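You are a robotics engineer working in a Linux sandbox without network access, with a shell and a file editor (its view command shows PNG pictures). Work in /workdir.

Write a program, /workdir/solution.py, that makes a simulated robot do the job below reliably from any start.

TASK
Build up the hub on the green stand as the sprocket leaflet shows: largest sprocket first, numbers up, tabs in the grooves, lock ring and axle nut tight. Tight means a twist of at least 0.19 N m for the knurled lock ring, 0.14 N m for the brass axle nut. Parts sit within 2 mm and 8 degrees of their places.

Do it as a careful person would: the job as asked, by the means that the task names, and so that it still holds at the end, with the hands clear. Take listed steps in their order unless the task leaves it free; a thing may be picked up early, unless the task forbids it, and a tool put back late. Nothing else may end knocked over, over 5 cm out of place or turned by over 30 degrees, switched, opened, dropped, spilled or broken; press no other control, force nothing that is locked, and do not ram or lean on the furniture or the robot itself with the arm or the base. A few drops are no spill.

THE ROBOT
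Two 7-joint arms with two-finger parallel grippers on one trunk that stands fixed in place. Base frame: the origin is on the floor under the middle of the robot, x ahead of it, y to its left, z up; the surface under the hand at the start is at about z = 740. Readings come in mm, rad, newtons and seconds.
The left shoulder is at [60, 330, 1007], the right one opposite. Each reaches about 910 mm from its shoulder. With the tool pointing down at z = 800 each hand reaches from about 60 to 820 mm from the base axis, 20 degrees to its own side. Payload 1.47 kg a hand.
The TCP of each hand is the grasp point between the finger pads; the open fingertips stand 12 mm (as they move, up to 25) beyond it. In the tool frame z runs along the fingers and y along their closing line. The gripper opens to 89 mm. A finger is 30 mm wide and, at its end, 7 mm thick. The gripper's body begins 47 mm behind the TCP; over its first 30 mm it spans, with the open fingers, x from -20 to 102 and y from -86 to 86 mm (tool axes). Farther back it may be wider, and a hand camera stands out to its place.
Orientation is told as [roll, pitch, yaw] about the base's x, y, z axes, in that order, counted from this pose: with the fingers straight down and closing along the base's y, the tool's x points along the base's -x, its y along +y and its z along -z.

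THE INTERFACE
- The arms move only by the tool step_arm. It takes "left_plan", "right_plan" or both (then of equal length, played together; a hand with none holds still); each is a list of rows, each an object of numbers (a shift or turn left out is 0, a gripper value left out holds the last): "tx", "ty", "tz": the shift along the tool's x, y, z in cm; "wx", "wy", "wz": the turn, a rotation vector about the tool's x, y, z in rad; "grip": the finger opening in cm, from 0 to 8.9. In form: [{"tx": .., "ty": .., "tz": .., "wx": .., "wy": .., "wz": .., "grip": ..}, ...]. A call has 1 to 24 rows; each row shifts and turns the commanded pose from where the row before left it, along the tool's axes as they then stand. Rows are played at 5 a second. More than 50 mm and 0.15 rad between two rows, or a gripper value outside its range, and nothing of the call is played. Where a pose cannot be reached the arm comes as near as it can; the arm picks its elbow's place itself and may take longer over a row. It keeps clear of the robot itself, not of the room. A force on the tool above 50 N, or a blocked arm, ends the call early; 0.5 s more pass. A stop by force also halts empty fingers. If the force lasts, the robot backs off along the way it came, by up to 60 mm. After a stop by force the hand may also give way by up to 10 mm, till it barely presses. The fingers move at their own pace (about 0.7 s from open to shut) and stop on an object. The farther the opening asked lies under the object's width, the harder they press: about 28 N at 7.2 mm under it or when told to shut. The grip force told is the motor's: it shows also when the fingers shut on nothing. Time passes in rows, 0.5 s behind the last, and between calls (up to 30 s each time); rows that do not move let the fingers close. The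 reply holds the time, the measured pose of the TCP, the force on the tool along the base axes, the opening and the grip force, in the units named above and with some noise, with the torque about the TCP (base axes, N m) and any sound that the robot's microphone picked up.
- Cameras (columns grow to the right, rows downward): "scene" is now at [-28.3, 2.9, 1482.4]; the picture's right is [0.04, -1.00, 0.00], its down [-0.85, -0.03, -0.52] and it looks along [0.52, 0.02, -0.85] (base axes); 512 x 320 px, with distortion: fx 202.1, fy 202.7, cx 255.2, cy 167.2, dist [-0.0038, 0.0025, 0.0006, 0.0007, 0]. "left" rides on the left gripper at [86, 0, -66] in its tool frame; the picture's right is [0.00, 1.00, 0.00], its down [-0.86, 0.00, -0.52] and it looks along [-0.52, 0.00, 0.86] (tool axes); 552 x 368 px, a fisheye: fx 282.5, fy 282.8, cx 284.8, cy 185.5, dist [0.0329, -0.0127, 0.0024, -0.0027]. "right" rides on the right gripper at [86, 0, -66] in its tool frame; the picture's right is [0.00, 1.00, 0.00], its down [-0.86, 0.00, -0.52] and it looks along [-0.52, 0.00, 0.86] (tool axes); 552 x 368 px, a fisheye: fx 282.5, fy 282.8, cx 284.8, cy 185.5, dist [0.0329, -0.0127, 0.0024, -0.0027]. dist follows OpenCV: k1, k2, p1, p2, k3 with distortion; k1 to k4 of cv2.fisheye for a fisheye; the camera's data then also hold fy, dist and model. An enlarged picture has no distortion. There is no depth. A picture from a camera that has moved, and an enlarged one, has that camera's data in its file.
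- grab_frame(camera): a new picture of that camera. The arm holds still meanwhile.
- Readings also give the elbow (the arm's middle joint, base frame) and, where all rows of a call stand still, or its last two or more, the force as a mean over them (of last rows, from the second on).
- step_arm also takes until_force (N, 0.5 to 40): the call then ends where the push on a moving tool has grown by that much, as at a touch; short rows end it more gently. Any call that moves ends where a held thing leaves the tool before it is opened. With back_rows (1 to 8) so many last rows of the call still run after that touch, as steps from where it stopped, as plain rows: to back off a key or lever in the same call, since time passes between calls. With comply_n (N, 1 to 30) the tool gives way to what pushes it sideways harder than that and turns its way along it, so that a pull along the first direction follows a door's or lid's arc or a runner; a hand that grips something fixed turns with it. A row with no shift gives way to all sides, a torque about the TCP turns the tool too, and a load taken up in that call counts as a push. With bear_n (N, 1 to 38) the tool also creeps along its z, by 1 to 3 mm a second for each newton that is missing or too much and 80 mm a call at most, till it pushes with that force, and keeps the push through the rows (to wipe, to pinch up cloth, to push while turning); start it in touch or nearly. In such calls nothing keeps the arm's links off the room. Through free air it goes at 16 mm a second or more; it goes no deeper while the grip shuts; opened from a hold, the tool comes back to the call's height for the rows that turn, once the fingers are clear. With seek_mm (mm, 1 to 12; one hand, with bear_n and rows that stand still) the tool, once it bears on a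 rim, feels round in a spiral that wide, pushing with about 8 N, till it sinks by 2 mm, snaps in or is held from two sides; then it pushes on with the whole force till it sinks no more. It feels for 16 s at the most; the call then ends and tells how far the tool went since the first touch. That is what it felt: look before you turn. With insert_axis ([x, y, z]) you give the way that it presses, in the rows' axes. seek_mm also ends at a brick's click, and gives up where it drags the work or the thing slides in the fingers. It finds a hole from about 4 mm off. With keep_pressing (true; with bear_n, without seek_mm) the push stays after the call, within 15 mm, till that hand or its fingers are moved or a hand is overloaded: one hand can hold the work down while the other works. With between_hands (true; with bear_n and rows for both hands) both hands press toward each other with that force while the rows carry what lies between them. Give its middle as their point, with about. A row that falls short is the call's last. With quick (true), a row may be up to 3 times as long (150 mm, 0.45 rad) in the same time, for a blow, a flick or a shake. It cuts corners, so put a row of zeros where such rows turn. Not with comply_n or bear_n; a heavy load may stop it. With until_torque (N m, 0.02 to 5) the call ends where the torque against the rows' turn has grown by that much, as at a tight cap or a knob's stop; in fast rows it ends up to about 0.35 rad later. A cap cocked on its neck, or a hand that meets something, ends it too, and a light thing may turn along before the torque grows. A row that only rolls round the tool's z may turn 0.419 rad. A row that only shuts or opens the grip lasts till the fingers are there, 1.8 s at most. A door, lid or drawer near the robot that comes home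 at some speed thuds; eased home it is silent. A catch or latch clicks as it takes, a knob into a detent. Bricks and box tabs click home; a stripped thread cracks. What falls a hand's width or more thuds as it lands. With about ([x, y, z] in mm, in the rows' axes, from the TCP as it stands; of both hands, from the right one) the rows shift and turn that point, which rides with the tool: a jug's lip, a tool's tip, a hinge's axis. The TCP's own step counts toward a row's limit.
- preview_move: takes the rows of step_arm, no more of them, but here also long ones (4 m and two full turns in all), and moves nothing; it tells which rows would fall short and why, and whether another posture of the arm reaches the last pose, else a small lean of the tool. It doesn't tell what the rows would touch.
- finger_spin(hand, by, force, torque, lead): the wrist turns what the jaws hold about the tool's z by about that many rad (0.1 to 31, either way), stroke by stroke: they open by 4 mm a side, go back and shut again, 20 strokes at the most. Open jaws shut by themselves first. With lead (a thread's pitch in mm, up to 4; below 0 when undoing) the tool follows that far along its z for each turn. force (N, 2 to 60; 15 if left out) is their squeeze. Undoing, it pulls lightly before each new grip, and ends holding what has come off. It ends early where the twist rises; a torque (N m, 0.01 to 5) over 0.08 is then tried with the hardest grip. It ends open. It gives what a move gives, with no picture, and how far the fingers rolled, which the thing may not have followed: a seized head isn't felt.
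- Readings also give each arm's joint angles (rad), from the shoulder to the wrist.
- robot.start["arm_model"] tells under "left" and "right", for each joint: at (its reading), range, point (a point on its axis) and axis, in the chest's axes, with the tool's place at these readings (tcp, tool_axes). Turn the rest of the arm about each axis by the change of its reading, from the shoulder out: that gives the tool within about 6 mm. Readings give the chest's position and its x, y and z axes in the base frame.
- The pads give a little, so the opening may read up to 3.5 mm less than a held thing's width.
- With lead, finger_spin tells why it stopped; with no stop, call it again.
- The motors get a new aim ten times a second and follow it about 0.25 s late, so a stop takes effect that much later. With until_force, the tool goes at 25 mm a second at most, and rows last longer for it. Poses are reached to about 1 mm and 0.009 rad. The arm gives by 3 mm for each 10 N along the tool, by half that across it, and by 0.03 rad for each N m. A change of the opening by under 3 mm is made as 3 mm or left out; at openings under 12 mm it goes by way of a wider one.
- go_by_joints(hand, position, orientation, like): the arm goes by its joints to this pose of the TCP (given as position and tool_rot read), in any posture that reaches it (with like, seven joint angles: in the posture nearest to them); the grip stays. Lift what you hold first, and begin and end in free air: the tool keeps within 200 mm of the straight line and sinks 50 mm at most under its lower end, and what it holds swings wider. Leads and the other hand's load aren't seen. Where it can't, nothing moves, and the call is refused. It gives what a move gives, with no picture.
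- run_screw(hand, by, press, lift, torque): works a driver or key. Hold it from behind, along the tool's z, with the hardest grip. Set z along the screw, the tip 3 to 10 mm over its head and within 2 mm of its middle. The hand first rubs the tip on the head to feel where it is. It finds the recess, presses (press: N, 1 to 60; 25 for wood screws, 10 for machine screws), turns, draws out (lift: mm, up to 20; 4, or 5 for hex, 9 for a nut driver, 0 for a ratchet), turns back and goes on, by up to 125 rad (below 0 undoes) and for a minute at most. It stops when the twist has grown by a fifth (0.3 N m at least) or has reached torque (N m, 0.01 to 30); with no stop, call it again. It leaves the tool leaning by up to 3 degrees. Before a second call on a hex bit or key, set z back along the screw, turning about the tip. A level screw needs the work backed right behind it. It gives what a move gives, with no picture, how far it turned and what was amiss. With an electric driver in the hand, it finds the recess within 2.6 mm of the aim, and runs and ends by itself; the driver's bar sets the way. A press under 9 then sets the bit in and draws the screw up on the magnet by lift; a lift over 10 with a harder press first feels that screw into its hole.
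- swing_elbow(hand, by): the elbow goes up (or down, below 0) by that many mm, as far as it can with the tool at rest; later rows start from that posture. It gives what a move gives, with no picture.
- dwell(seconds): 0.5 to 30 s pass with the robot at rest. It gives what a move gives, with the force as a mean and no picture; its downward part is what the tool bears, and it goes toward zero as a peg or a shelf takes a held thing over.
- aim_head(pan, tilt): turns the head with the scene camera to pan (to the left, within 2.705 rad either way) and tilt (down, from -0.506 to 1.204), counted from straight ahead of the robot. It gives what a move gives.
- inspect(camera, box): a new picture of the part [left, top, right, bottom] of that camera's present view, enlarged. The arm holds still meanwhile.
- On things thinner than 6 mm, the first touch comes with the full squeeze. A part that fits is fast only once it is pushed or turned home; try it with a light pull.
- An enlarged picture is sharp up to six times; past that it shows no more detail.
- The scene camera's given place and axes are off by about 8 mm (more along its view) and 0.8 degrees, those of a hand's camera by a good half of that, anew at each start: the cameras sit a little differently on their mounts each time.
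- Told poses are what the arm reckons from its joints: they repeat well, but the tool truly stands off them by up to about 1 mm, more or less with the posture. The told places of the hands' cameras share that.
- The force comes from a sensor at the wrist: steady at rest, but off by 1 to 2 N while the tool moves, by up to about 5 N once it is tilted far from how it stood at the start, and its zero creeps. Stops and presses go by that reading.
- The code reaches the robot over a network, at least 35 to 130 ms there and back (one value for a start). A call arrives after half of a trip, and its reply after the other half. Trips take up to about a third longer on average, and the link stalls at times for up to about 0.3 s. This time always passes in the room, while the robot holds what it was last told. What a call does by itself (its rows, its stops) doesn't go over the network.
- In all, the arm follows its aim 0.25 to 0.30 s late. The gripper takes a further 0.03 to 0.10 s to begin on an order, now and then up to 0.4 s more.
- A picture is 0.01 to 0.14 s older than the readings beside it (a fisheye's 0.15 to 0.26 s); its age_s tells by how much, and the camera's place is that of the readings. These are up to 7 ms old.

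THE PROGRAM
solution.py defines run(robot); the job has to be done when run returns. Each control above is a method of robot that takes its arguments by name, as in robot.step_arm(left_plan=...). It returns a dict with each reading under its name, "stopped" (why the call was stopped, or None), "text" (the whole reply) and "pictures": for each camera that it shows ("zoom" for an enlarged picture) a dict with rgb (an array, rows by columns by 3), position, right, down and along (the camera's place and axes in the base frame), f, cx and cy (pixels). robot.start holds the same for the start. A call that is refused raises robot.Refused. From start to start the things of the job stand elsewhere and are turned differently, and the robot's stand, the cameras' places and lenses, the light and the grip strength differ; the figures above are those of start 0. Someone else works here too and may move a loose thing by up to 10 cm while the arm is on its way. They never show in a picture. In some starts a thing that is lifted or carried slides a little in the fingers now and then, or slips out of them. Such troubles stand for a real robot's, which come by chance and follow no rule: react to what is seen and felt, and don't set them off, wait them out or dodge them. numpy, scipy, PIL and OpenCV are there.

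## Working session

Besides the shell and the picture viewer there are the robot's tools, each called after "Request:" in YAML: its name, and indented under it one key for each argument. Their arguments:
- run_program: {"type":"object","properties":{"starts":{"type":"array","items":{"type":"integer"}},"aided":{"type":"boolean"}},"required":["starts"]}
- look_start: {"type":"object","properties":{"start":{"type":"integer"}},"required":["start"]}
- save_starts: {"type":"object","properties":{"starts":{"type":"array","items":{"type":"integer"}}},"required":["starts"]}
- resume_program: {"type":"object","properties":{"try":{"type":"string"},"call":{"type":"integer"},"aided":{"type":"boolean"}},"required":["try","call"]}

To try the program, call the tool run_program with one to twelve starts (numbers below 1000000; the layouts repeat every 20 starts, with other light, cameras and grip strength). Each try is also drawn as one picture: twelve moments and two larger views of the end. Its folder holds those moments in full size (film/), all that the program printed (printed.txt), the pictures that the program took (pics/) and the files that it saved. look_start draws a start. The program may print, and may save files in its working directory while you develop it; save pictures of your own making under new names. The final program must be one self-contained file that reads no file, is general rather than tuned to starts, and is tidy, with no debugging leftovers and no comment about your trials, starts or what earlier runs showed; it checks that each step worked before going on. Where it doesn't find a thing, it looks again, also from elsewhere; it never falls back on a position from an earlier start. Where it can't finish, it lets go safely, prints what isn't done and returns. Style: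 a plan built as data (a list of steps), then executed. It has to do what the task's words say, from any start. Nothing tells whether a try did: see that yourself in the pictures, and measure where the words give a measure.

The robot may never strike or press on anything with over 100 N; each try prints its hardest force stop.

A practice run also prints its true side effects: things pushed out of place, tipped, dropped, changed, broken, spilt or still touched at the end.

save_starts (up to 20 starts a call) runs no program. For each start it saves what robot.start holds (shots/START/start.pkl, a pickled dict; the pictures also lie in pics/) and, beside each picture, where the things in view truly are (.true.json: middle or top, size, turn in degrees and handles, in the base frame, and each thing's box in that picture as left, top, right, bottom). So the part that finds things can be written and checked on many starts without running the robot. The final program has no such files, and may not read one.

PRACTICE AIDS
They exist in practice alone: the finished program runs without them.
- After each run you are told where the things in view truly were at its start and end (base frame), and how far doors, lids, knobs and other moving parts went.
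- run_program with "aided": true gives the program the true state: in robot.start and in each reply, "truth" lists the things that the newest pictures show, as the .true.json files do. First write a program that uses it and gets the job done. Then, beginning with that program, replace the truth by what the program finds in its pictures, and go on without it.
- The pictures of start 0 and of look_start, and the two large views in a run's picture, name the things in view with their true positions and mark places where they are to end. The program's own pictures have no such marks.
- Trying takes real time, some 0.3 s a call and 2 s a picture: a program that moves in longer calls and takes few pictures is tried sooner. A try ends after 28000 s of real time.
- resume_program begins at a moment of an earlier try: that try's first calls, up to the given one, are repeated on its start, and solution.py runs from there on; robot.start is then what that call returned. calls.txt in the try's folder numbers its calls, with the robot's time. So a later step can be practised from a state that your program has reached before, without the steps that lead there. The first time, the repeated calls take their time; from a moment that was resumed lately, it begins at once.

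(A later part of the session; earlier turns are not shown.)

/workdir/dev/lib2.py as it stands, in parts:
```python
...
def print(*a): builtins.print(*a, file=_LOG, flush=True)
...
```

```bash
cd /workdir; sed -n 330,620p src/g_job.py; cat dev/hooks.py dev/keys.py dev/t5.py dev/t6.py dev/mk.sh dev/sum.sh dev/seg.sh dev/venv.py
```

```text
                 for y in range(-300, 301, 15) if 180 < math.hypot(x, y) < 300]
        spots.sort(key=lambda spot: 0.02 * np.linalg.norm(spot - foot) - min(clearance(spot[None], things), hold.kind.radius + 25))
        for spot in spots:
            tool = arm.aim + (spot - foot)
            if self.room(self.swept(tool, hold.grasp), [0, 0], self.done) > 6 and arm.reaches(tool):
                return tool
        raise Trouble(f"there is no free place for the {hold.kind.name}")

    def put_down(self):
        hold, arm, tool = self.hold, self.hold.arm, self.free_spot()
        self.travel(arm, tool + 12 * UP)
        self.feel(tool + -2 * UP, 3, step=1.5)
        self.sightings.insert(0, Sighting(hold.kind, level((arm.pose * hold.part).p), 1.0))
        self.let_go()

    def clear_sleeve(self):
        """Moves the sleeve away if the sprockets would overhang it."""
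        if not self.hold:
            sighting = self.find(SLEEVE)
            choice = self.choose_grasp(SLEEVE, sighting.pose, len(self.plan))
            if choice and choice[2] >= 12 and not choice[1].lean:
                self.sightings.insert(0, Sighting(SLEEVE, level(sighting.pose.p), 1.0))
                return
            self.pick(sighting)
        self.put_down()

    # ---- fitting

    def over_hub(self, height, shift=(0, 0), twist=0.0):
        """The tool's pose that has the held part on the hub's axis, its underside at this height."""
        hold = self.hold
        return self.hubs[hold.arm] * level([*shift, height + hold.kind.height], hold.yaw + twist) * hold.part.inv

    def underside(self):
        """Where the middle of the held part's underside is, in the hub's frame."""
        hold = self.hold
        return (self.hubs[hold.arm].inv * hold.arm.pose * hold.part)([0, 0, -hold.kind.height])

    def choose_turn(self):
        """Turns the part as little as its tabs and the arm's reach allow."""
        hold, arm = self.hold, self.hold.arm
        if hold.kind is SLEEVE and hold.part.inv(CAMERA_MOUNT.p)[2] < -SLEEVE.height / 2:
            hold.part = hold.part * Pose([0, 0, -SLEEVE.height], turn(x=math.pi))
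        yaws = [(self.hub.inv * hold.origin).yaw]
        if hold.kind.keyed:
            yaws = [yaws[0] - wrap(yaws[0], 2 * math.pi / 3)]
        hold.yaw = 0.0
        natural = arm.side * natural_heading(self.over_hub(0)) - arm.heading(self.over_hub(0))
        others = sorted(spins(3 if hold.kind.keyed else hold.kind.corners or 24), key=lambda yaw: abs(wrap(yaw - natural)))
        for hold.yaw in others if hold.kind is SLEEVE else yaws + others:
            if all(map(arm.reaches, (self.over_hub(SHOULDER / 2), self.over_hub(AXLE_TOP + 40), self.viewpoint()))):
                return
        raise Trouble(f"the hub is out of reach with the {hold.kind.name}")

    def viewpoint(self):
        """The tool's pose from which its camera sees the hub past the held part, or through its bore."""
        tool = self.over_hub(AXLE_TOP + 10)
        away = (self.hub.p - tool(CAMERA_MOUNT.p)) * [1, 1, 0]
        distance = np.linalg.norm(away)
        return tool + away / distance * (self.hold.kind.radius + 4) if distance > 40 else tool

    def look_at_held(self):
        """Looks how the part lies in the fingers."""
        hold, arm, kind = self.hold, self.hold.arm, self.hold.kind
        expected = arm.pose * hold.part
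        view = arm.look(expected.p, kind.radius + 10)
        shape = unhidden(kind.shape, HUB_COLUMNS, self.hubs[arm].inv * expected)
        pose, support = refine([(view, shape)], expected, leeway(kind, 2, 0.05 if kind is SLEEVE else 1, 0.03))
        if support < 0.55:
            pose, support = best_of([(pose, support)] + [
                refine([(view, shape)], search(view, shape, expected * Pose([0, 0, rise]), 10, self.slides(expected)), leeway(kind, 3, 3, 0.1))
                for rise in (0, -3, -6, 3)])
        change = arm.pose.inv * pose
        note("held", change.p - hold.part.p, rotvec(change.R @ hold.part.R.T) * 57.3, support)
        if support < 0.35:
            raise Trouble(f"the {kind.name} is not seen in the fingers")
        hold.part = arm.pose.inv * pose

    def slides(self, pose):
        """How a part at this pose may have swung about the closing line of the fingers."""
        axis = pose.R.T @ self.hold.arm.pose.R[:, 1]
        return [Pose(R=turn(*angle * axis)) for angle in np.arange(-0.4, 0.41, 0.05)]

    def look_at_hub(self):
        """Finds the hub's axis from the very place from which the held part was seen."""
        arm, kind = self.hold.arm, self.hold.kind
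        hub, (x, y, z) = self.hubs[arm], self.underside()
        cover = (kind.bore - 0.5, kind.radius + 1, z, z + kind.height)
        shape = unhidden(unhidden(hub_top_shape, HUB_COLUMNS + self.stack(self.done)), [cover], Pose([-x, -y, 0]))
        view = arm.look(hub([0, 0, 18]), 28)
        starts = hub, search(view, shape, hub, 8)
        pose, support = best_of(refine([(view, shape)], start, [1, 1, 0, 0, 0, 0], (4, 3, 2, 2)) for start in starts)
        note("hub", pose.p - self.bench.p, support)
        if support > 0.55:
            self.hub = self.hubs[arm] = pose
            return
        shape = unhidden(hub_shape(), self.stack(self.done))
        pose, support = find_hub(arm.look(hub.p, 130), shape, hub, 110, [0])
        if support > 0.5:
            self.hub, self.hubs = pose, {each: pose * hub.inv * old for each, old in self.hubs.items()}
        raise Trouble("the hub is not where it was")

    def line_up(self, step):
        """Brings the held part over the mouth of its shaft."""
        arm = self.hold.arm
        self.choose_turn()
        self.travel(arm, self.viewpoint())
        self.look_at_held()
        self.look_at_hub()
        arm.move(self.viewpoint(), self.over_hub(AXLE_TOP + 10), self.over_hub(max(step.mouth, THREAD_TOP) + 4), step=12)

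    def feel_rim(self, step):
        """The height of the grooved body's rim, felt with the sprocket's tabs beside the grooves."""
        self.hold.arm.move(self.over_hub(THREAD_TOP + 4, twist=0.15))
        self.feel(self.over_hub(step.mouth - 3, twist=0.15), GENTLE, CREEP)
        height = self.underside()[2]
        note("rim", self.underside())
        if abs(height - step.mouth) > 2:
            raise Trouble("the hub's rim is not felt where it should be")
        self.hold.arm.move(self.over_hub(height + 1.5, twist=0.15), self.over_hub(height + 1.5))
        return height

    def enter(self, step):
        """Brings the held part onto its shaft, pecking round the mouth till it goes on."""
        self.line_up(step)
        arm, catch = self.hold.arm, min(3, (step.mouth - step.seat) / 2)
        rim = self.feel_rim(step) if catch < 2 else step.mouth
        shift, twist, pecks = (0, 0), 0.0, []
        while len(pecks) < 30:
            self.feel(self.over_hub(max(step.seat - 1.5, rim - 5), shift, twist), GENTLE, CREEP)
            *place, height = self.underside()
            note("peck", np.array(shift), twist, self.underside())
            if height < rim - catch:
                self.hold.yaw += twist
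                return
            pecks.append([*place, min(height, rim + 0.5)])
            if len(pecks) % 5 == 3:
                self.look_at_held()
            shift, hover = likeliest_axis(np.array(pecks)), max(height + 0.8, rim + 1.5)
            twist = 0.012 * (len(pecks) % 3 - 1) if len(pecks) > 7 and step.kind.keyed else 0.0
            arm.move(arm.aim + (hover - height) * UP, self.over_hub(hover, shift, twist))
        raise Trouble(f"the {step.kind.name} does not go onto the hub")

    def lowest(self, step):
        """How low the held part gets before it is home, or the hand stands on the stack or the axle."""
        x, y, z = (self.hubs[self.hold.arm].inv * self.hold.arm.pose)(hand_points(self.hold.grasp.width)).T
        floor = np.select([np.hypot(x, y) < 7, np.hypot(x, y) < GUARD.radius + 3], [AXLE_TOP, step.seat], BOARD)
        return max(step.seat, self.underside()[2] - (z - floor).min())

    def slide_on(self, step):
        """Lowers the part till it or the hand comes to rest, easing it where it rubs."""
        self.enter(step)
        lowest = self.lowest(step)
        for _ in range(5):
            if self.underside()[2] < lowest + 1.5:
                break
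            self.feel(self.over_hub(lowest - 0.5, self.underside()[:2]), 2.5, step=1.2)
            note("down", self.underside(), step.seat, lowest)
        if self.underside()[2] > lowest + 4:
            raise Trouble(f"the {step.kind.name} jams on the hub")
        self.let_go()

    def screw_on(self, step):
        """Runs the part down its thread till it is tight; takes it off again if that comes too soon or never."""
        self.enter(step)
        self.feel(self.over_hub(step.seat - 1, self.underside()[:2]), 3, step=1)
        note("thread", self.underside(), step.seat)
        arm, turns = self.hold.arm, self.underside()[2] - step.seat
        made, stopped = arm.spin(turns + 4, torque=step.torque)
        if "torque asked" not in (stopped or "") or made < turns - 2:
            arm.spin(-made - 1.5)
            arm.grip(self.hold.grasp.width - 8)
            raise Trouble(f"the {step.kind.name} does not run home on its thread")
        self.tightened = step
        self.let_go()

    # ---- checking

    def seen_on_hub(self, step):
        """A sighting of the part wherever it has stayed on its shaft, or None."""
        arm, kind = self.working, step.kind
        hub, span = self.hubs[arm], step.mouth - step.seat
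        view = arm.look(hub([0, 0, step.top + span / 2]), kind.radius + 8 + span / 3)

        def fit(rise, tilt):
            place = Pose([0, 0, step.top + rise])
            shape = unhidden(kind.shape, HUB_COLUMNS, place)
            pose, support = fit_part(view, kind, hub * place, 2, tilt, shape)
            return refine([(view, shape)], pose, leeway(kind, 1, 1, 0.1), (3, 2, 2)) if support > 0.45 else (pose, support)

        pose, support = fit(0, 0)
        if support < 0.6:
            pose, support = best_of([(pose, support)] + [fit(rise, tilt) for rise in np.arange(2, span + 13, 4) for tilt in (0, 0.2)])
        note("seat", kind.name, (hub.inv * pose).p - [0, 0, step.top], pose.tilt * 57.3, (hub.inv * pose).yaw * 57.3, support)
        return Sighting(kind, pose, support, view) if support > 0.53 else None

    def is_home(self, step, sighting):
        place = self.hubs[self.working].inv * sighting.pose
        askew = step.kind.keyed and abs(wrap(place.yaw, 2 * math.pi / 3)) > 0.08
        loose = step.torque and self.tightened is not step
        return -3 < place.p[2] - step.top < 1.4 and place.tilt < 0.07 and not askew and not loose

    def check(self, step):
        """Whether the part is home, as seen from where the hand is or else from its usual side.
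        A part that sits badly on the hub is noted, so that it is picked up again."""
        arm, sighting = self.working, None
        for elsewhere in (False, True):
            if elsewhere:
                self.travel(arm, Pose(self.hub.p + 75 * UP, tool_axes(arm.side * math.pi / 2)), opening=89)
            sighting = self.seen_on_hub(step) or sighting
            if sighting and self.is_home(step, sighting):
                return True
        if sighting:
            self.sightings.insert(0, sighting)
        return False

    # ---- the plan

    def back_off(self):
        """Gets the hand clear after a trouble, with the part if it still has it and that comes along."""
        arm = self.working
        clear = arm.aim.at_height(max(arm.aim.p[2] + 5, self.safe_height(arm.aim)))
        if self.hold and self.gripping() and not arm.feel(clear, 12, step=5):
            return
        self.hold = None
        arm.grip(min(89, arm.opening + 8))
        arm.feel(clear, 12, step=5)

    def fit(self, step):
        """Carries out one step of the plan and checks it, trying again where it goes wrong."""
        for _ in range(ATTEMPTS):
            try:
                if not self.hold:
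                    self.pick(self.find(step.kind))
                (self.screw_on if step.torque else self.slide_on)(step)
            except Missing:
                raise
            except Trouble as trouble:
                note("TROUBLE", trouble)
                print(f"trying again: {trouble}")
                self.back_off()
            if not self.hold:
                place = self.working.pose.p
                if math.dist(place[:2], self.hub.p[:2]) < 90 and self.check(step):
                    return
                if not any(sighting.view for sighting in self.sighted(step.kind)):
                    self.look_round(step.kind, [place])
        raise Trouble(f"the {step.kind.name} did not get home")

    def make_room(self):
        for _ in range(ATTEMPTS):
            try:
                return self.clear_sleeve()
            except Missing:
                return
            except Trouble as trouble:
                note("TROUBLE", trouble)
                print(f"trying again: {trouble}")
                self.back_off()
                if not self.hold:
                    self.look_round(SLEEVE, [self.working.pose.p])

    def carry_out(self):
        try:
            self.prepare()
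            self.make_room()
            for step in self.plan:
                note("=====", self.done, step.kind.name)
                self.fit(step)
                self.done += 1
                pending = [step.kind for step in self.plan[self.done:]]
                self.sightings = [s for s in self.sightings if s.kind in pending]
        except Trouble as trouble:
            note("GIVING UP", trouble)
            print(f"giving up: {trouble}")
            print("not fitted:", ", ".join(step.kind.name for step in self.plan[self.done:]))
        try:
            if self.hold:
                self.put_down()
            if self.hub:
                self.park()
        except Trouble as trouble:
            print(f"the hands are not clear: {trouble}")


def run(robot):
    Job(robot, build_plan()).carry_out()


# ======== dev hooks
import builtins, pickle, time as _time
np.set_printoptions(suppress=True, precision=2, linewidth=200)
_LOG = open('log.txt', 'a')
def log(*a): builtins.print(*a, file=_LOG, flush=True)
_N = [0, 0]
_call = Link.__call__
def _logged(self, control, **a):
    _N[0] += 1
    try: r = _call(self, control, **a)
    except Trouble as e: log('#', _N[0], control, 'REFUSED', e); raise
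    h = a.get('hand') or ('left' if 'left_plan' in a else 'right' if 'right_plan' in a else None)
    if control == 'preview_move': log('#', _N[0], r['text'][:300])
    elif h:
        extra = {k: v for k, v in a.items() if k not in ('hand', 'left_plan', 'right_plan', 'like', 'position', 'orientation')}
        log(f"#{_N[0]} t={r['time']} {control[:4]} {h[0]} n={len(a.get(h+'_plan', []))} {extra or ''} p{r[h+'_position']} r{r[h+'_tool_rot']} F{r[h+'_wrist_force']} T{r[h+'_torque']} w={r[h+'_grip_width']} gf={r[h+'_finger_force']} q7={r[h+'_joint angles'][6]} {(r['stopped'] or '').replace('the force on the tool changed by as much as was asked; the commanded pose now lies on the row','F').replace(' hand)',')').replace('stopped in row','STOP')[:400].split(chr(39)+'s line')[0]} {r.get('sound', '')}")
        if control == 'finger_spin': log('   ', {k: v for k, v in r.items() if not k.startswith(('left', 'right', 'chest', 'head', 'text', 'pictures', 'truth'))})
    return r
Link.__call__ = _logged
_vinit = View.__init__
def _vsave(self, picture, camera):
    _vinit(self, picture, camera); self.n = _N[0]
View.__init__ = _vsave
def dump(name, view, **more):
    ok, buf = cv2.imencode('.png', view.rgb)
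    pickle.dump(dict(png=buf, f=view.f, cx=view.centre[0], cy=view.centre[1], cam=(view.camera.p, view.camera.R), **more), open(name + '.pkl', 'wb'))
_look = Arm.look
def _looked(self, point, radius):
    v = _look(self, point, radius); dump(f'v{_N[0]:03d}', v, tool=(self.pose.p, self.pose.R), w=self.opening, P=np.array(point), arm=self.name); return v
Arm.look = _looked
_hlook = Head.look
def _hlooked(self, points=None):
    v = _hlook(self, points)
    if v is not None: dump(f'h{_N[0]:03d}', v)
    return v
Head.look = _hlooked
def note(*a): log('   *', *[np.round(x, 2) if isinstance(x, (float, np.floating, np.ndarray)) else x for x in a])
_survey = Job.survey
def _surveyed(self, *a):
    _survey(self, *a); note('hub', self.hub.p, self.hub.yaw, 'head error', self.head_error, [(h.p, round(h.yaw, 3)) for h in self.hubs.values()])
    for k in dict.fromkeys(s.kind for s in self.sightings): note(k.name, *[f'{s.score:.2f}{(s.pose.p - self.hub.p)[:2].round()}' for s in self.sightings if s.kind is k])
Job.survey = _surveyed

KEYS = {0: (447.8, 223.9, 1018.0), 1: (406.3, 495.5, 1102.2), 2: (393.2, 244.8, 1120.9), 3: (354.5, 167.2, 1119.5), 4: (388.4, 251.5, 1077.9), 5: (516.9, 86.9, 1046.3), 6: (376.9, 106.5, 1071.3), 7: (422.5, 189.4, 1082.1), 8: (477.8, 347.6, 1046.2), 9: (328.7, 212.7, 1123.8), 10: (441.7, 138.4, 1031.3), 11: (455.0, 215.2, 1050.7), 12: (448.8, 112.3, 1026.9), 13: (393.7, 243.3, 1084.5), 14: (425.0, 316.3, 1048.6), 15: (425.8, 181.5, 1027.5), 16: (343.7, 187.4, 1123.6), 17: (425.3, 182.3, 1036.4), 18: (372.7, 118.4, 1073.1), 19: (429.1, 171.4, 1030.2)}
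def layout(robot): return min(KEYS, key=lambda s: math.dist(KEYS[s], robot.start["left_position"]))

def side_view(job):
    for arm in job.arms:
        for h in (0.5, 0.0, 1.0, 1.57, 2.2, 3.14):
            R = tool_axes(arm.side * h, -0.55); back = turn(z=arm.side * h) @ [-1, 0, 0]
            T = Pose(job.hub.p + 200 * back + 25 * UP - R @ CAMERA_MOUNT.p, R)
            if arm.reaches(T) and arm.reaches(T + 100 * UP):
                job.travel(arm, T, opening=89); arm.look(job.hub([0, 0, 2]), 42); note('side view'); job.park(); return

def run(robot):
    job = Job(robot, build_plan()); job.carry_out()
    if job.done == len(job.plan): side_view(job)

def run(robot):
    K = dict(g=GUARD, sp=SPACER, lock=LOCK_RING, sl=SLEEVE, nut=NUT, **{f't{k.corners}': k for k in SPROCKETS})
    # (kind, share of the way to the hub's viewpoint at which it is dropped; 2 = over the axle; None = not dropped)
    T = {0: [('g', 0.45), ('sp', 0.5), ('sl', None)], 1: [('t28', 0.3), ('t12', 0.6), ('sl', None), ('nut', None)],
         2: [('t24', 0.5), ('sp', 1.0), ('sl', 0.5)], 6: [('t21', 0.5), ('t13', 0.0), ('sl', None)],
         7: [('t19', 0.4), ('sp', 2), ('sl', 0.0), ('lock', 0.5)], 9: [('t17', 1.0), ('sp', 0.0), ('sl', None), ('nut', 0.5)],
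         10: [('g', 0.0), ('t15', 2), ('sl', 1.0)], 11: [('t28', 0.7), ('t15', 0.5), ('sl', None), ('nut', 0.0)],
         12: [('t21', 0.0), ('sp', 0.25), ('sl', None), ('lock', 0.0)], 13: [('t24', 2), ('t17', 0.4), ('sl', None), ('nut', None)],
         14: [('t19', 0.0), ('sl', None), ('nut', None)], 16: [('sl', None), ('t13', 0.7), ('t12', 0.15)]}[layout(robot)]
    full, plan, height = build_plan(), [], SHOULDER
    for name, _ in T:
        step = [s for s in full if s.kind is K[name]][0]; full.remove(step)
        if step.mouth == BODY_TOP: step = Step(step.kind, BODY_TOP, height); height += step.kind.height
        plan.append(step)
    job = Job(robot, plan + full); job.prepare(); job.make_room()
    line_up, drop = Job.line_up, [None]
    def dropping(self, step):
        share, drop[0] = drop[0], None
        if share is None: return line_up(self, step)
        arm = self.hold.arm
        if share == 2:
            self.choose_turn(); self.travel(arm, self.over_hub(AXLE_TOP + 10, (3, 2)))
        elif share > 0:
            self.choose_turn(); goal = self.viewpoint()
            self.travel(arm, Pose(arm.aim.p + share * (goal.p - arm.aim.p), goal.R if share == 1 else arm.aim.R).at_height(self.safe_height(arm.aim)))
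        arm.grip(min(89, self.hold.grasp.width + 6)); self.hold = None
        raise Trouble('dropped')
    Job.line_up = dropping
    def no_screw(self, step):
        self.enter(step); self.back_off(); self.put_down(); raise Missing('fine')
    Job.screw_on = no_screw
    for step, (name, share) in zip(plan, T):
        note("=====", job.done, step.kind.name, 'drop', share); drop[0] = share
        try: job.fit(step)
        except Trouble as e:
            note('TROUBLE END', e)
            if job.hold: job.put_down()
        job.done += 1
        pending = [step.kind for step in job.plan[job.done:]]
        job.sightings = [s for s in job.sightings if s.kind in pending]
    job.park()
cd /workdir; cat src/[a-z]_*.py dev/hooks.py $@ > solution.py; python3 -m py_compile solution.py
for d in "$@"; do echo "## $d"; grep '\*' $d/log.txt | grep -E '=====|hub \[[ -]*[0-9]\.|rim|peck|down|seat|TROUBLE|GIVING|spun|thread|round' | cut -c6-140 | sed -E 's/  +/ /g; s/\[ /[/g; s/ \]/]/g; s/seat [a-z0-9 -]*\[/seat [/; s/True/T/; s/False/F/; s/-tooth sprocket/T/; s/peck \[[^]]*\]/p/; s/([0-9]\.[0-9])[0-9]+([] ])/\1\2/g; s/^down \[[^ ]* [^ ]* ([^]]*)\]/d \1/; s/^(hub \[[^ ]* [^ ]*) [^]]*\]/\1]/' | awk '/=====/{printf "\n%s %s: ",$2,$3; next} {printf "%s|",$0}'; echo; done
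# usage: seg.sh run_start pattern [n]  : notes of the step whose ===== line matches
grep '\*' runs/$1/log.txt | awk -v p="$2" '/=====/{on=($0~p)} on' | cut -c6-150 | sed -E 's/  +/ /g; s/\[ /[/g; s/ \]/]/g; s/([0-9]\.[0-9])[0-9]+([] ])/\1\2/g; s/-tooth sprocket/T/' | head -${3:-30} | tr '\n' '|'; echo
import pickle,glob,sys,time,os
for _f in sorted(glob.glob('/workdir/src/[a-z]_*.py')): exec(open(_f).read())
np.set_printoptions(suppress=True, precision=2, linewidth=200)
def note(*a): print('   *', *[np.round(x, 2) if isinstance(x, (float, np.floating, np.ndarray)) else x for x in a])
def ld(s,n,run='019'): return pickle.load(open(f'/workdir/runs/{run}_start{s}/{n}.pkl','rb'))
def draw(view,shape,pose,col=(255,0,255),scale=1,im=None):
    if im is None: im=cv2.resize(view.rgb,None,fx=scale,fy=scale,interpolation=cv2.INTER_CUBIC).copy()
    P,T=shape(pose.inv(view.camera.p)); uv=view.pixels(pose(P)); uv=uv[view.shows(uv)]
    for u,v in (uv+.5)*scale-.5: im[int(round(v)),int(round(u))]=col; im[int(round(v))-1,int(round(u))]=col
    return im
def show(ims,cols,out='/tmp/a.png',size=None):
    if size: ims=[cv2.resize(i,(size,int(size*i.shape[0]/i.shape[1])),interpolation=cv2.INTER_AREA) for i in ims]
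    h=max(i.shape[0] for i in ims); w=max(i.shape[1] for i in ims); W=np.zeros((h*((len(ims)+cols-1)//cols),w*cols,3),np.uint8)
    for k,i in enumerate(ims): W[k//cols*h:k//cols*h+i.shape[0],k%cols*w:k%cols*w+i.shape[1]]=i
    cv2.imwrite(out,W[...,::-1])
STARTS=[0,1,4,5,6,8,10,12]
def mounts(): return {k:Pose(*v) for k,v in pickle.load(open('/tmp/mounts.pkl','rb')).items()}
def hv(s,n,run='019'):
    z=ld(s,n,run); return hand_view(z,Pose(*z['tcp']),MOUNTS[s,n.split('_')[0]],z['w']),z
def lv(path):
    z=pickle.load(open(path,'rb')); z['rgb']=cv2.imdecode(z['png'],1)
    if 'tool' in z:
        T=Pose(*z['tool']); v=hand_view(z,T,T.inv*Pose(*z['cam']),z['w']); v.tool=T
    else: v=View(z,Pose(*z['cam']))
    v.z=z; return v
class FakeRobot:
    Refused=KeyError
    def __init__(s,n=0): s.start=pickle.load(open(f'/workdir/shots/{n}/start.pkl','rb'))
import re
def tagged(run,pat,step=None):
    """(view, line) for the notes that match, within steps whose title matches"""
    n=0; on=step is None; out=[]
    for l in open(f'/workdir/runs/{run}/log.txt').read().split('\n'):
        m=re.match(r'# ?(\d+)',l)
        if m: n=int(m[1])
        if step and '=====' in l: on=bool(re.search(step,l))
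        if on and re.search(r'\* '+pat,l):
            for k in (1,2):
                f=f'/workdir/runs/{run}/v{n+k+(pat.startswith("hub")):03d}.pkl'
                if os.path.exists(f): out.append((lv(f),l)); break
    return out
def hubz(run):
    l=[l for l in open(f'/workdir/runs/{run}/log.txt') if 'head error' in l][0]
    return np.array([float(x) for x in re.findall(r'-?\d+\.?\d*',l)[:3]])
```

```bash
cd /workdir; cat dev/e24.py dev/e25.py dev/e27.py; sh dev/seg.sh 032_start16 sleeve 40; sh dev/seg.sh 032_start14 sleeve 40;  sh dev/seg.sh 032_start0 sleeve 40
```

```text
exec(open('/workdir/dev/venv.py').read())
D=[]
for run in sorted(os.path.basename(d) for d in glob.glob('runs/032_start*')):
    z=hubz(run); last=[]
    for v,l in tagged(run,'look sleeve'):
        key=np.append(v.z['P'][:2],v.camera.p[:2])
        if any(np.linalg.norm(key-k)<25 for k in last): continue
        last.append(key); D.append((run,v.z,z,float(l.split()[-1]),float(l.split()[-2])))
pickle.dump(D,open('/tmp/sl.pkl','wb'))
ims=[]
for i,(run,z,h,s,t) in enumerate(D):
    im=cv2.resize(z['rgb'],(132,132),interpolation=cv2.INTER_AREA); cv2.putText(im,f'{i} s{run[9:]} {s:.2f}',(2,11),0,0.4,(255,255,0)); ims.append(im)
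print(len(D)); show(ims,10)
exec(open('/workdir/dev/venv.py').read())
D=pickle.load(open('/tmp/sl.pkl','rb'))
TRUE=[0,1,2,3,4,5,10,11,12,13,14,15,16,17,32,33,36,37,38,39,40,41,42,43]
def mk(z):
    T=Pose(*z['tool']); v=hand_view(z,T,T.inv*Pose(*z['cam']),z['w']); v.tool=T; v.z=z; return v
def shown(v,shape,pose): return v.shows(v.pixels(pose(shape(pose.inv(v.camera.p))[0])),5).mean()
def look(v,hz,shape,spread=28):
    guess=level(v.z['P']); fits=[]
    for tilt,mids in ((0,(TABLE+6.5,BOARD+6.5,BOARD+11.5)),(0.3,(TABLE+9,BOARD+9)),(0.55,(TABLE+10,BOARD+10)),(0.8,(TABLE+11,)),(math.pi/2,(TABLE+9,BOARD+9))):
        for m in mids:
            g=along_sight(v,guess,hz+m+6.5-guess.p[2]); p,s=fit_part(v,SLEEVE,g,spread,tilt,shape); fits.append((p,s*shown(v,shape,p),s))
    return max(fits,key=lambda f:f[1])
if __name__=='__main__':
  ims=[]
  for i in (17,33,36,32,37,11,19,23,28,20):
    run,z,h,s,t=D[i]; v=mk(z); t0=time.time(); p,s2,s1=look(v,h[2],SLEEVE.shape)
    print(i,i in TRUE,round(s2,2),round(s1,2),p([0,0,-6.5]).round(1),round(p.tilt,2),round(time.time()-t0))
    im=draw(v,SLEEVE.shape,p); u,w=np.clip(v.pixels(p([0,0,-6.5])),130,422).astype(int); ims.append(im[w-130:w+130,u-130:u+130])
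  show(ims,5)
exec(open('/workdir/dev/e25.py').read().split("if __name__")[0])
shape=SLEEVE.shape
def allfits(v,hz,spread=28):
    guess=level(v.z['P']); fits=[]
    for m in (TABLE+9,BOARD+9):
        g=along_sight(v,guess,hz+m+6.5-guess.p[2])
        for st in stances(SLEEVE,math.pi/2,1):
            p=search(v,shape,g,spread,[st]); q,s=refine([(v,shape)],p,leeway(SLEEVE,3,2,0.15)); fits.append((q,s,len(shape(q.inv(v.camera.p))[0])))
    return sorted(fits,key=lambda f:-f[1])
ims=[]
for i in (17,33,36,37,11):
    run,z,h,s,t=D[i]; v=mk(z); t0=time.time(); F=allfits(v,h[2])
    print(i,[(round(s,2),n) for q,s,n in F[:6]],round(time.time()-t0,1))
    for p in (F[0][0],[f for f in F if f[2]>150][0][0]):
        im=draw(v,shape,p); u,w=np.clip(v.pixels(p([0,0,-6.5])),110,442).astype(int); ims.append(im[w-110:w+110,u-110:u+110])
    print('    ',[(round(s,2),q([0,0,-6.5]).round(),round(q.tilt,2)) for q,s,n in F if n>150][:2])
show(ims[::2]+ims[1::2],5)
===== 0 sleeve drop None|look sleeve [253.9 229.9 763.3] 0.0 1.4 0.38|look sleeve [485.7 -83.3 747.5] -0.0 1.5 0.22|round sleeve 0.56[252. 236. 754.] 0.38[216. 164. 768.] 0.33[222. 219. 768.] 0.32[189. 228. 754.] 0.20[623. 257. 763.]|look sleeve [235.7 148.2 760.8] -0.0 1.5 0.33|look sleeve [221.2 215.6 761.3] -0.0 1.5 0.71|grasp right -0.5 0.0 [-16.5 0. 19.9] 12|TROUBLE the right arm did not get there: out of reach|round sleeve 0.58[251. 230. 768.] 0.39[268. 186. 768.] 0.37[209. 144. 754.] 0.35[180. 118. 754.] 0.32[189. 228. 754.]|look sleeve [259.3 238.1 743.3] 0.0 1.5 0.84|grasp left 0.0 0.0 [-6.5 0. 20.0] 12|again [259.1 235.4 750.0] 0.0 1.5 0.5 0.5|TROUBLE the fingers did not close on the sleeve as they should|round sleeve 0.56[254. 238. 754.] 0.37[369. 152. 754.] 0.37[386. 157. 754.] 0.33[270. 187. 768.] 0.31[190. 224.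 763.]|look sleeve [250.1 235.4 742.8] 0.0 1.5 0.64|grasp right -3.1 0.0 [3.5 -0. 19.8] 12|again [247.9 235.6 751.2] 0.0 1.5 0.4 0.36|held [1.4 0.3 -0.5] [0.0 0.5 -0.2] 0.53|hub [-0.0 -0.2 -0.] 0.75|peck [0 0] 0.0 [-0.5 -0.3 37.3]|peck [0. 0.] 0.0 [-0.5 -0.1 37.2]|peck [0.1 0.] 0.0 [0.1 -0.0 37.3]|held [-0.1 -0.0 0.1] [0.0 0.2 0.0] 0.54|peck [-0.1 0.3] 0.0 [0.1 -0.1 37.3]|peck [-0.1 0.4] 0.0 [0.3 0.8 37.3]|peck [-0.2 0.4] 0.0 [-0.8 -0.0 37.2]|peck [-0.1 0.4] 0.0 [0.3 0.7 37.6]|peck [-0.2 0.3] 0.0 [-0.4 -0.0 37.3]|held [-0.2 -0.0 0.3] [0. 0.2 0.0] 0.54|peck [-0.1 0.4] 0.0 [0.0 0.2 37.2]|peck [0. -0.6] 0.0 [0.1 -0.9 36.5]|peck [0.5 -0.5] 0.0 [0.2 -0.0 37.0]|peck [0.5 -0.6] 0.0 [0.0 -1.3 36.]|peck [0.4 -1.8] 0.0 [0.3 -2.0 32.1]|down [0.1 -2.1 30.1] 10.8 30.38|seat sleeve [-0.5 0.8 -1.0] 2.3 -0.0 0.75|
===== 1 sleeve drop None|look sleeve [556.7 296.0 744.7] -0.0 1.5 0.61|grasp left 3.1 0.0 [-3.5 -0. 19.7] -34.59|TROUBLE the left arm did not get there: stopped in row 3 (left hand): the force on the tool passed its limit at 104 N (the readings are from afte|round sleeve 0.63[483. 192. 753.] 0.61[450. 191. 753.] 0.59[549. 305. 753.] 0.36[563. 244. 767.] 0.32[565. 352. 753.]|look sleeve [502.1 188.8 759.8] -0.1 1.6 0.4|look sleeve [456.5 177.4 746.6] -0.0 1.6 0.3|round sleeve 0.64[546. 259. 762.] 0.63[547. 290. 753.] 0.62[545. 313. 767.] 0.36[563. 244. 767.] 0.32[565. 352. 753.]|look sleeve [570.9 265.8 746.6] -0.0 1.4 0.68|grasp left 3.2 0.0 [6.4 -0. 19.1] -37.09|TROUBLE the left arm did not get there: stopped in row 3 (left hand): the force on the tool passed its limit at 114 N (the readings are from afte|round sleeve 0.54[549. 305. 753.] 0.38[563. 245. 767.] 0.35[552. 232. 767.] 0.32[619. 183. 767.] 0.32[560. 277. 753.]|look sleeve [531.4 322.6 746.4] 0.0 1.4 0.74|grasp left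 3.1 0.0 [3.5 0. 19.2] -15.8|again [531.0 322.9 743.2] 0.0 1.4 0.4 0.05|TROUBLE the sleeve is no longer where it was|round sleeve 0.63[548. 308. 767.] 0.56[549. 267. 762.] 0.37[566. 242. 767.] 0.33[567. 347. 753.] 0.35[552. 232. 767.]|look sleeve [556.9 299.2 761.7] -0.0 1.5 0.4|look sleeve [570.6 255.6 760.7] -0.0 1.4 0.68|grasp left 3.2 0.0 [16.4 -0. 19.3] -20.0|again [571.0 259.9 750.9] -0.0 1.4 0.3 0.0|TROUBLE the sleeve is no longer where it was|round sleeve 0.55[549. 305. 762.] 0.37[565. 244. 762.] 0.33[565. 351. 753.] 0.31[561. 277. 753.] 0.35[552. 232. 767.]|look sleeve [556.5 292.5 744.0] -0.0 1.5 0.58|grasp left 3.1 0.0 [-3.5 0. 19.7] -34.98|TROUBLE the left arm did not get there: stopped in row 3 (left hand): the force on the tool passed its limit at 54 N (the readings are from after|round sleeve 0.63[483. 193. 753.] 0.62[450. 192. 753.] 0.58[549. 305. 753.] 0.37[564. 244. 762.] 0.31[553. 229. 767.]|look sleeve [478.2 173.6 750.6] 0.0 0.7 0.33|look sleeve [444.1 176.3 760.0] 0.0 1.5 0.31|round sleeve 0.66[545. 267. 767.] 0.61[545. 312. 767.] 0.37[564. 244. 762.] 0.31[553. 229. 767.] 0.30[621. 180. 762.]|look sleeve [571.7 266.0 746.7] -0.0 1.4 0.67|grasp left 3.2 0.0 [6.4 0. 19.1] -37.66|TROUBLE the left arm did not get there: stopped in row 3 (left hand): the force on the tool passed its limit at 94 N (the readings are from after|round sleeve 0.37[564. 246. 767.] 0.34[550. 304. 767.] 0.32[552. 233. 767.] 0.31[561. 277. 753.] 0.31[550. 319. 767.]|TROUBLE END the sleeve did not get home|
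===== 2 sleeve drop None|look sleeve [252.2 40.0 755.9] -0.0 0.5 0.62|grasp left 3.0 0.0 [6.7 -0. 14.3] 12|again [252.0 40.1 755.8] -0.0 0.5 0.3 0.19|TROUBLE the sleeve is no longer where it was|round sleeve 0.60[252. 42. 753.] 0.60[383. 5. 753.] 0.48[383. -27. 753.] 0.48[383. -45. 753.] 0.43[363. 144. 767.]|look sleeve [252.3 40.1 755.9] -0.0 0.5 0.63|grasp left 3.0 0.0 [6.6 0. 14.3] 12|again [252.3 39.7 755.5] -0.0 0.5 0.4 0.32|TROUBLE the sleeve is no longer where it was|round sleeve 0.62[252. 42. 753.] 0.60[383. 5. 753.] 0.45[383. -44. 753.] 0.38[366. 135. 762.] 0.37[220. 11. 762.]|look sleeve [252.3 39.9 755.7] -0.0 0.6 0.68|grasp left 3.1 0.0 [6.1 0. 14.7] 12|again [252.5 39.9 755.5] 0.0 0.6 0.4 0.31|TROUBLE the sleeve is no longer where it was|round sleeve 0.61[252. 42. 762.] 0.42[383. -45. 753.] 0.41[368. 149. 753.] 0.41[220. 21. 767.] 0.38[176. -60. 767.]|look sleeve [252.3 40.1 755.2] -0.0 0.5 0.69|grasp left 0.2 0.0 [-6.7 0. 14.3] 12|again [252.5 39.9 755.0] -0.0 0.5 0.5 0.5|held [-1.2 -0.0 1.2] [-1.6 -13.0 -1.2] 0.67|hub [-0.3 0.3 -0.1] 0.68|peck [0 0] 0.0 [0.2 -0.6 34.9]|peck [0. 0.] 0.0 [0.0 0.6 34.8]|peck [0. 0.] 0.0 [-0.5 -0.0 34.6]|held [0.0 -0.0 0.0] [-0.0 -0.0 -0.0] 0.66|peck [0. 0.] 0.0 [0.5 0.0 34.8]|peck [-0.1 0.] 0.0 [-0.2 0.0 35.1]|peck [0.1 -0.1] 0.0 [0.5 -0.1 34.6]|peck [0.1 0.2] 0.0 [0.4 -0.2 34.6]|peck [0.1 0.2] 0.0 [0.2 0.4 34.5]|held [0.0 -0.0 0.0] [0.2 0.0 0.1] 0.64|peck [-0.1 -0.4] 0.0 [0.2 -0.1 34.6]|peck [-0.2 -0.5] 0.0 [-0.2 -0.3 34.7]|peck [-0.4 0.5] 0.0 [-0.5 0.6 34.1]|peck [-0.3 0.4] 0.0 [-1.0 0.3 34.2]|peck [-0.9 0.8] 0.0 [-0.9 0.9 33.8]|held [0.0 -0.0 0.0] [-0.1 0.0 -0.1] 0.59|peck [-1.7 1.4] 0.0 [-0.8 1.4 32.6]|down [-0.6 2.2 31.5] 10.8 10.8|down [-0.4 1.9 30.5] 10.8 10.8|
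```

```bash
cd /workdir; python3 dev/e24.py; ls runs/032_start14 | head -30; grep -m3 'sleeve' runs/032_start14/log.txt runs/032_start16/log.txt | cut -c1-250; grep 'head error' runs/032_start1[46]/log.txt | cut -c1-200
```

```text
44
calls.txt
film
film.png
h003.pkl
h004.pkl
h005.pkl
h006.pkl
h007.pkl
h008.pkl
h009.pkl
h090.pkl
h091.pkl
h092.pkl
h093.pkl
h094.pkl
h095.pkl
h149.pkl
h150.pkl
h151.pkl
h152.pkl
h153.pkl
h154.pkl
log.txt
pics
printed.txt
solution.py
v018.pkl
v020.pkl
v030.pkl
v033.pkl
runs/032_start14/log.txt:   * sleeve 0.25[-22. 402.] 0.22[ 45. -48.] 0.20[191. 301.] 0.15[197. 249.] 0.14[190. 275.]
runs/032_start14/log.txt:   * look sleeve [374.   418.64 745.84] -0.06 1.47 0.38
runs/032_start14/log.txt:   * look sleeve [440.7  -38.04 760.71] 0.01 1.59 0.21
runs/032_start16/log.txt:   * sleeve 0.36[-189.  274.] 0.24[ 49. -47.] 0.20[187. 298.] 0.16[193. 244.] 0.14[192. 351.]
runs/032_start16/log.txt:   * look sleeve [259.6  238.31 743.3 ] 0.02 1.58 0.86
runs/032_start16/log.txt:   * ===== 0 sleeve drop None
runs/032_start14/log.txt:   * hub [384.84   9.21 874.2 ] 0.0 head error [12.16 18.79 -0.  ] [(array([384.07,   9.84, 874.54]), 0.005), (array([384.84,   9.21, 874.2 ]), 0.001)]
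runs/032_start14/log.txt:   * hub [384.84   9.21 874.2 ] 0.0 head error [12.16 18.79 -0.  ] [(array([384.07,   9.84, 874.54]), 0.005), (array([384.84,   9.21, 874.2 ]), 0.001)]
runs/032_start14/log.txt:   * hub [384.84   9.21 874.2 ] 0.0 head error [12.16 18.79 -0.  ] [(array([384.07,   9.84, 874.54]), 0.005), (array([384.84,   9.21, 874.2 ]), 0.001)]
runs/032_start16/log.txt:   * hub [435.78 -40.37 875.11] -0.0 head error [ 7.22 10.37 -0.  ] [(array([434.62, -39.7 , 874.26]), 0.0), (array([435.78, -40.37, 875.11]), -0.0)]
```

View /tmp/a.png

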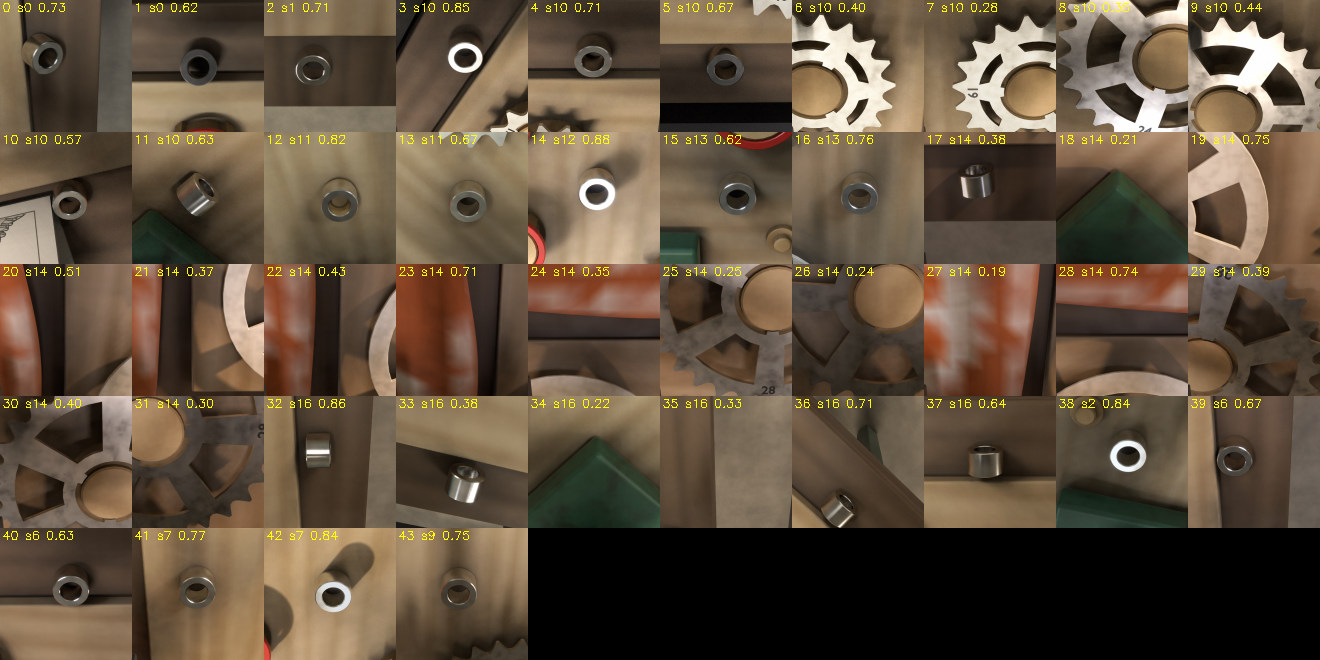

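```bash
cd /workdir; for s in runs/032_start*; do grep -B3 'TROUBLE.*did not get there' $s/log.txt | grep -v '^--' | cut -c1-190 | sed "s/^/${s#runs/032_start}: /" | grep -v '^14' | head -12; done; grep -h 'passed its limit' runs/032_start10/log.txt | cut -c1-200
```

```text
10: #160 t=741.0 step r n=3  p[194.4, -17.1, 770.3] r[0.001, 0.0, -3.142] F[-0.2, 0.1, 0.2] T[0.0, -0.02, 0.0] w=17.6 gf=19.0 q7=1.19  
10: #161 t=742.6 step r n=5 {'until_force': 12} p[193.8, -17.6, 780.2] r[0.001, 0.002, -3.14] F[-0.1, 0.0, -0.1] T[0.01, 0.0, 0.0] w=17.6 gf=19.4 q7=1.119  
10: #162 t=743.7 step r n=4  p[193.1, -17.0, 835.2] r[0.001, 0.002, -3.14] F[-0.1, -0.1, 0.0] T[0.02, 0.0, 0.0] w=10.1 gf=0.1 q7=0.935 STOP 4 (right): the held thing left the tool; the commanded
10:    * TROUBLE the right arm did not get there: stopped in row 4 (right hand): the held thing left the tool; the commanded pose is now the measured one
10: #222 t=928.5 step r n=24  p[559.7, -95.7, 955.9] r[0.003, 0.035, 3.138] F[-0.2, -0.2, 0.1] T[0.06, -0.01, -0.01] w=24.1 gf=0.1 q7=0.45  
10: #223 t=930.1 step r n=5  p[559.8, -95.0, 833.1] r[0.005, 0.04, -3.14] F[-1.2, 0.6, 1.1] T[-0.04, -0.18, 0.05] w=24.1 gf=0.1 q7=0.454  
10: #224 t=931.1 step r n=3  p[562.1, -95.2, 815.0] r[0.005, 0.047, 3.14] F[-0.3, 0.2, 0.1] T[-0.01, -0.02, 0.01] w=24.1 gf=0.0 q7=0.459 STOP 2 (right): the force on the tool passed its limit at
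10:    * TROUBLE the right arm did not get there: stopped in row 2 (right hand): the force on the tool passed its limit at 50 N (the readings are from after the stop); the commanded pose is now 
10: #240 t=980.5 step r n=5 {'until_force': 12} p[557.7, -93.4, 784.3] r[-0.004, 0.45, 3.14] F[-1.1, -0.8, 0.3] T[0.12, -0.12, 0.06] w=17.1 gf=19.9 q7=1.337  
10: #241 t=981.9 step r n=4  p[533.2, -93.6, 833.9] r[-0.002, 0.45, 3.14] F[-1.2, -0.5, 0.4] T[0.08, -0.11, 0.04] w=17.1 gf=20.3 q7=1.204  
10: #242 t=984.6 step r n=20  p[459.0, -73.5, 960.0] r[0.005, 0.449, -2.349] F[-0.3, -0.6, 0.2] T[0.08, -0.02, 0.02] w=9.2 gf=0.1 q7=-0.421 STOP 12 (right): the held thing left the tool; the com
10:    * TROUBLE the right arm did not get there: stopped in row 12 (right hand): the held thing left the tool; the commanded pose is now the measured one
16:    * grasp right -0.56 0.0 [-16.5    0.    19.98] 12
16: #51 t=115.6 step l n=14  p[279.2, 480.4, 1019.8] r[-0.002, 0.0, 1.569] F[-0.1, -0.1, -0.2] T[0.02, -0.01, 0.0] w=44.6 gf=0.1 q7=-1.955  
16: #52 t=119.8 step r n=22  p[211.5, 185.0, 959.7] r[-0.005, 0.0, -0.625] F[-0.2, -0.4, -0.2] T[0.04, -0.03, 0.01] w=24.1 gf=0.1 q7=-1.737  
16:    * TROUBLE the right arm did not get there: out of reach
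16: #143 t=378.8 step r n=3  p[341.3, -81.2, 792.6] r[-0.003, 0.003, -1.81] F[-0.1, 0.2, 0.0] T[-0.04, -0.02, 0.02] w=62.7 gf=0.0 q7=-0.565  
16:    * again [341.08 -81.36 751.64] 0.63 0.0 0.74 0.86
16: #145 t=380.3 step r n=3  p[345.6, -81.7, 787.2] r[0.016, 0.012, -1.816] F[2.5, -3.6, 10.9] T[-0.01, -0.45, -0.11] w=64.7 gf=4.0 q7=-0.513  
16:    * TROUBLE the right arm did not get there: out of reach
16: #147 t=388.2 step r n=24 {'until_force': 12} p[342.9, -80.5, 902.0] r[0.002, 0.003, -1.814] F[0.0, 0.1, -0.1] T[-0.03, -0.01, 0.01] w=71.9 gf=0.0 q7=-0.81  
16: #148 t=390.8 step r n=10 {'until_force': 12} p[343.6, -80.2, 951.2] r[0.001, 0.003, -1.814] F[0.0, 0.1, -0.3] T[-0.03, 0.0, 0.01] w=71.9 gf=0.0 q7=-0.829  
16: #149 t=393.1 step r n=8  p[342.1, -145.5, 955.4] r[-0.017, 0.242, -1.571] F[0.0, 0.1, 0.0] T[-0.02, -0.01, 0.01] w=88.8 gf=0.0 q7=-1.435  
16:    * TROUBLE END the right arm did not get there: out of reach
2:    * seat 24-tooth sprocket [ 0.32  0.34 -1.28] 0.5 -0.08 0.78
2:    * ===== 1 spacer ring drop 1.0
2: #86 t=178.6 step r n=23  p[321.1, -340.2, 1002.5] r[-0.011, 0.236, -2.023] F[-0.2, 0.4, 0.3] T[-0.07, -0.01, 0.01] w=52.8 gf=0.1 q7=-3.056  
2:    * TROUBLE the right arm did not get there: out of reach
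2: #87 t=179.9 step r n=3  p[321.3, -340.7, 1002.2] r[-0.012, 0.234, -2.023] F[0.0, 0.1, -0.1] T[-0.01, 0.0, -0.01] w=60.7 gf=0.1 q7=-3.058  
2: #88 t=180.9 step r n=1 {'until_force': 12} p[321.2, -339.8, 1007.0] r[-0.012, 0.234, -2.023] F[-0.2, -0.2, -0.2] T[0.04, -0.02, -0.01] w=60.7 gf=0.1 q7=-3.056  
2: #89 t=182.2 step r n=8  p[321.2, -339.8, 1006.9] r[-0.012, 0.234, -2.023] F[-0.2, 0.0, -0.2] T[0.0, -0.02, -0.01] w=88.8 gf=0.2 q7=-3.056  
2:    * TROUBLE END the right arm did not get there: out of reach
2:    * ===== 2 sleeve drop 0.5
2: #90 t=185.9 step r n=9  p[320.1, -339.8, 1007.2] r[-0.012, 0.234, -2.023] F[-0.1, 0.0, -0.2] T[0.01, 0.0, -0.01] w=88.8 gf=0.1 q7=-3.054  
2:    * TROUBLE the right arm did not get there: out of reach
2: #91 t=187.1 step r n=3  p[320.1, -339.8, 1007.2] r[-0.012, 0.234, -2.023] F[-0.1, -0.1, -0.2] T[0.01, -0.01, -0.01] w=88.8 gf=0.0 q7=-3.054  
#224 t=931.1 step r n=3  p[562.1, -95.2, 815.0] r[0.005, 0.047, 3.14] F[-0.3, 0.2, 0.1] T[-0.01, -0.02, 0.01] w=24.1 gf=0.0 q7=0.459 STOP 2 (right): the force on the tool passed its limit at 50 N (the
   * TROUBLE the right arm did not get there: stopped in row 2 (right hand): the force on the tool passed its limit at 50 N (the readings are from after the stop); the commanded pose is now the measur
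```

```bash
cd /workdir; python3 -c "
import pickle
s=pickle.load(open('shots/0/start.pkl','rb')); m=s['arm_model']['right']; print(m['range']); print(m['axis']); print(m['point']); print(m['at'])"; grep -h '^# [0-9]* ' runs/032_start*/log.txt | cut -d' ' -f3- | cut -c1-260 | sed -E 's/[0-9]+/N/g' | sort | uniq -c | sort -rn | head -5
```

```text
[[-3.05433, 3.05433], [-2.02458, 2.05949], [-3.05433, 3.05433], [-0.05236, 3.15905], [-3.05433, 3.05433], [-1.65806, 3.10669], [-3.05433, 3.05433]]
[[0.0, 0.0, 1.0], [-0.9877, 0.1562, 0.0], [-0.076, -0.4805, 0.8737], [-0.5405, 0.7562, 0.3689], [0.7327, 0.6385, -0.2354], [-0.6571, 0.7538, -0.0004], [0.0005, -0.0001, -1.0]]
[[60.0, -330.0, 0.0], [60.0, -330.0, 0.0], [37.7, -470.8, 256.0], [81.7, -447.5, 272.6], [364.7, -239.9, 261.7], [364.7, -239.9, 261.7], [422.1, -189.9, 164.7]]
[1.41389, -0.50807, -0.86062, 2.17503, -0.38973, 1.33291, -2.42496]
     19 every row is in reach
```

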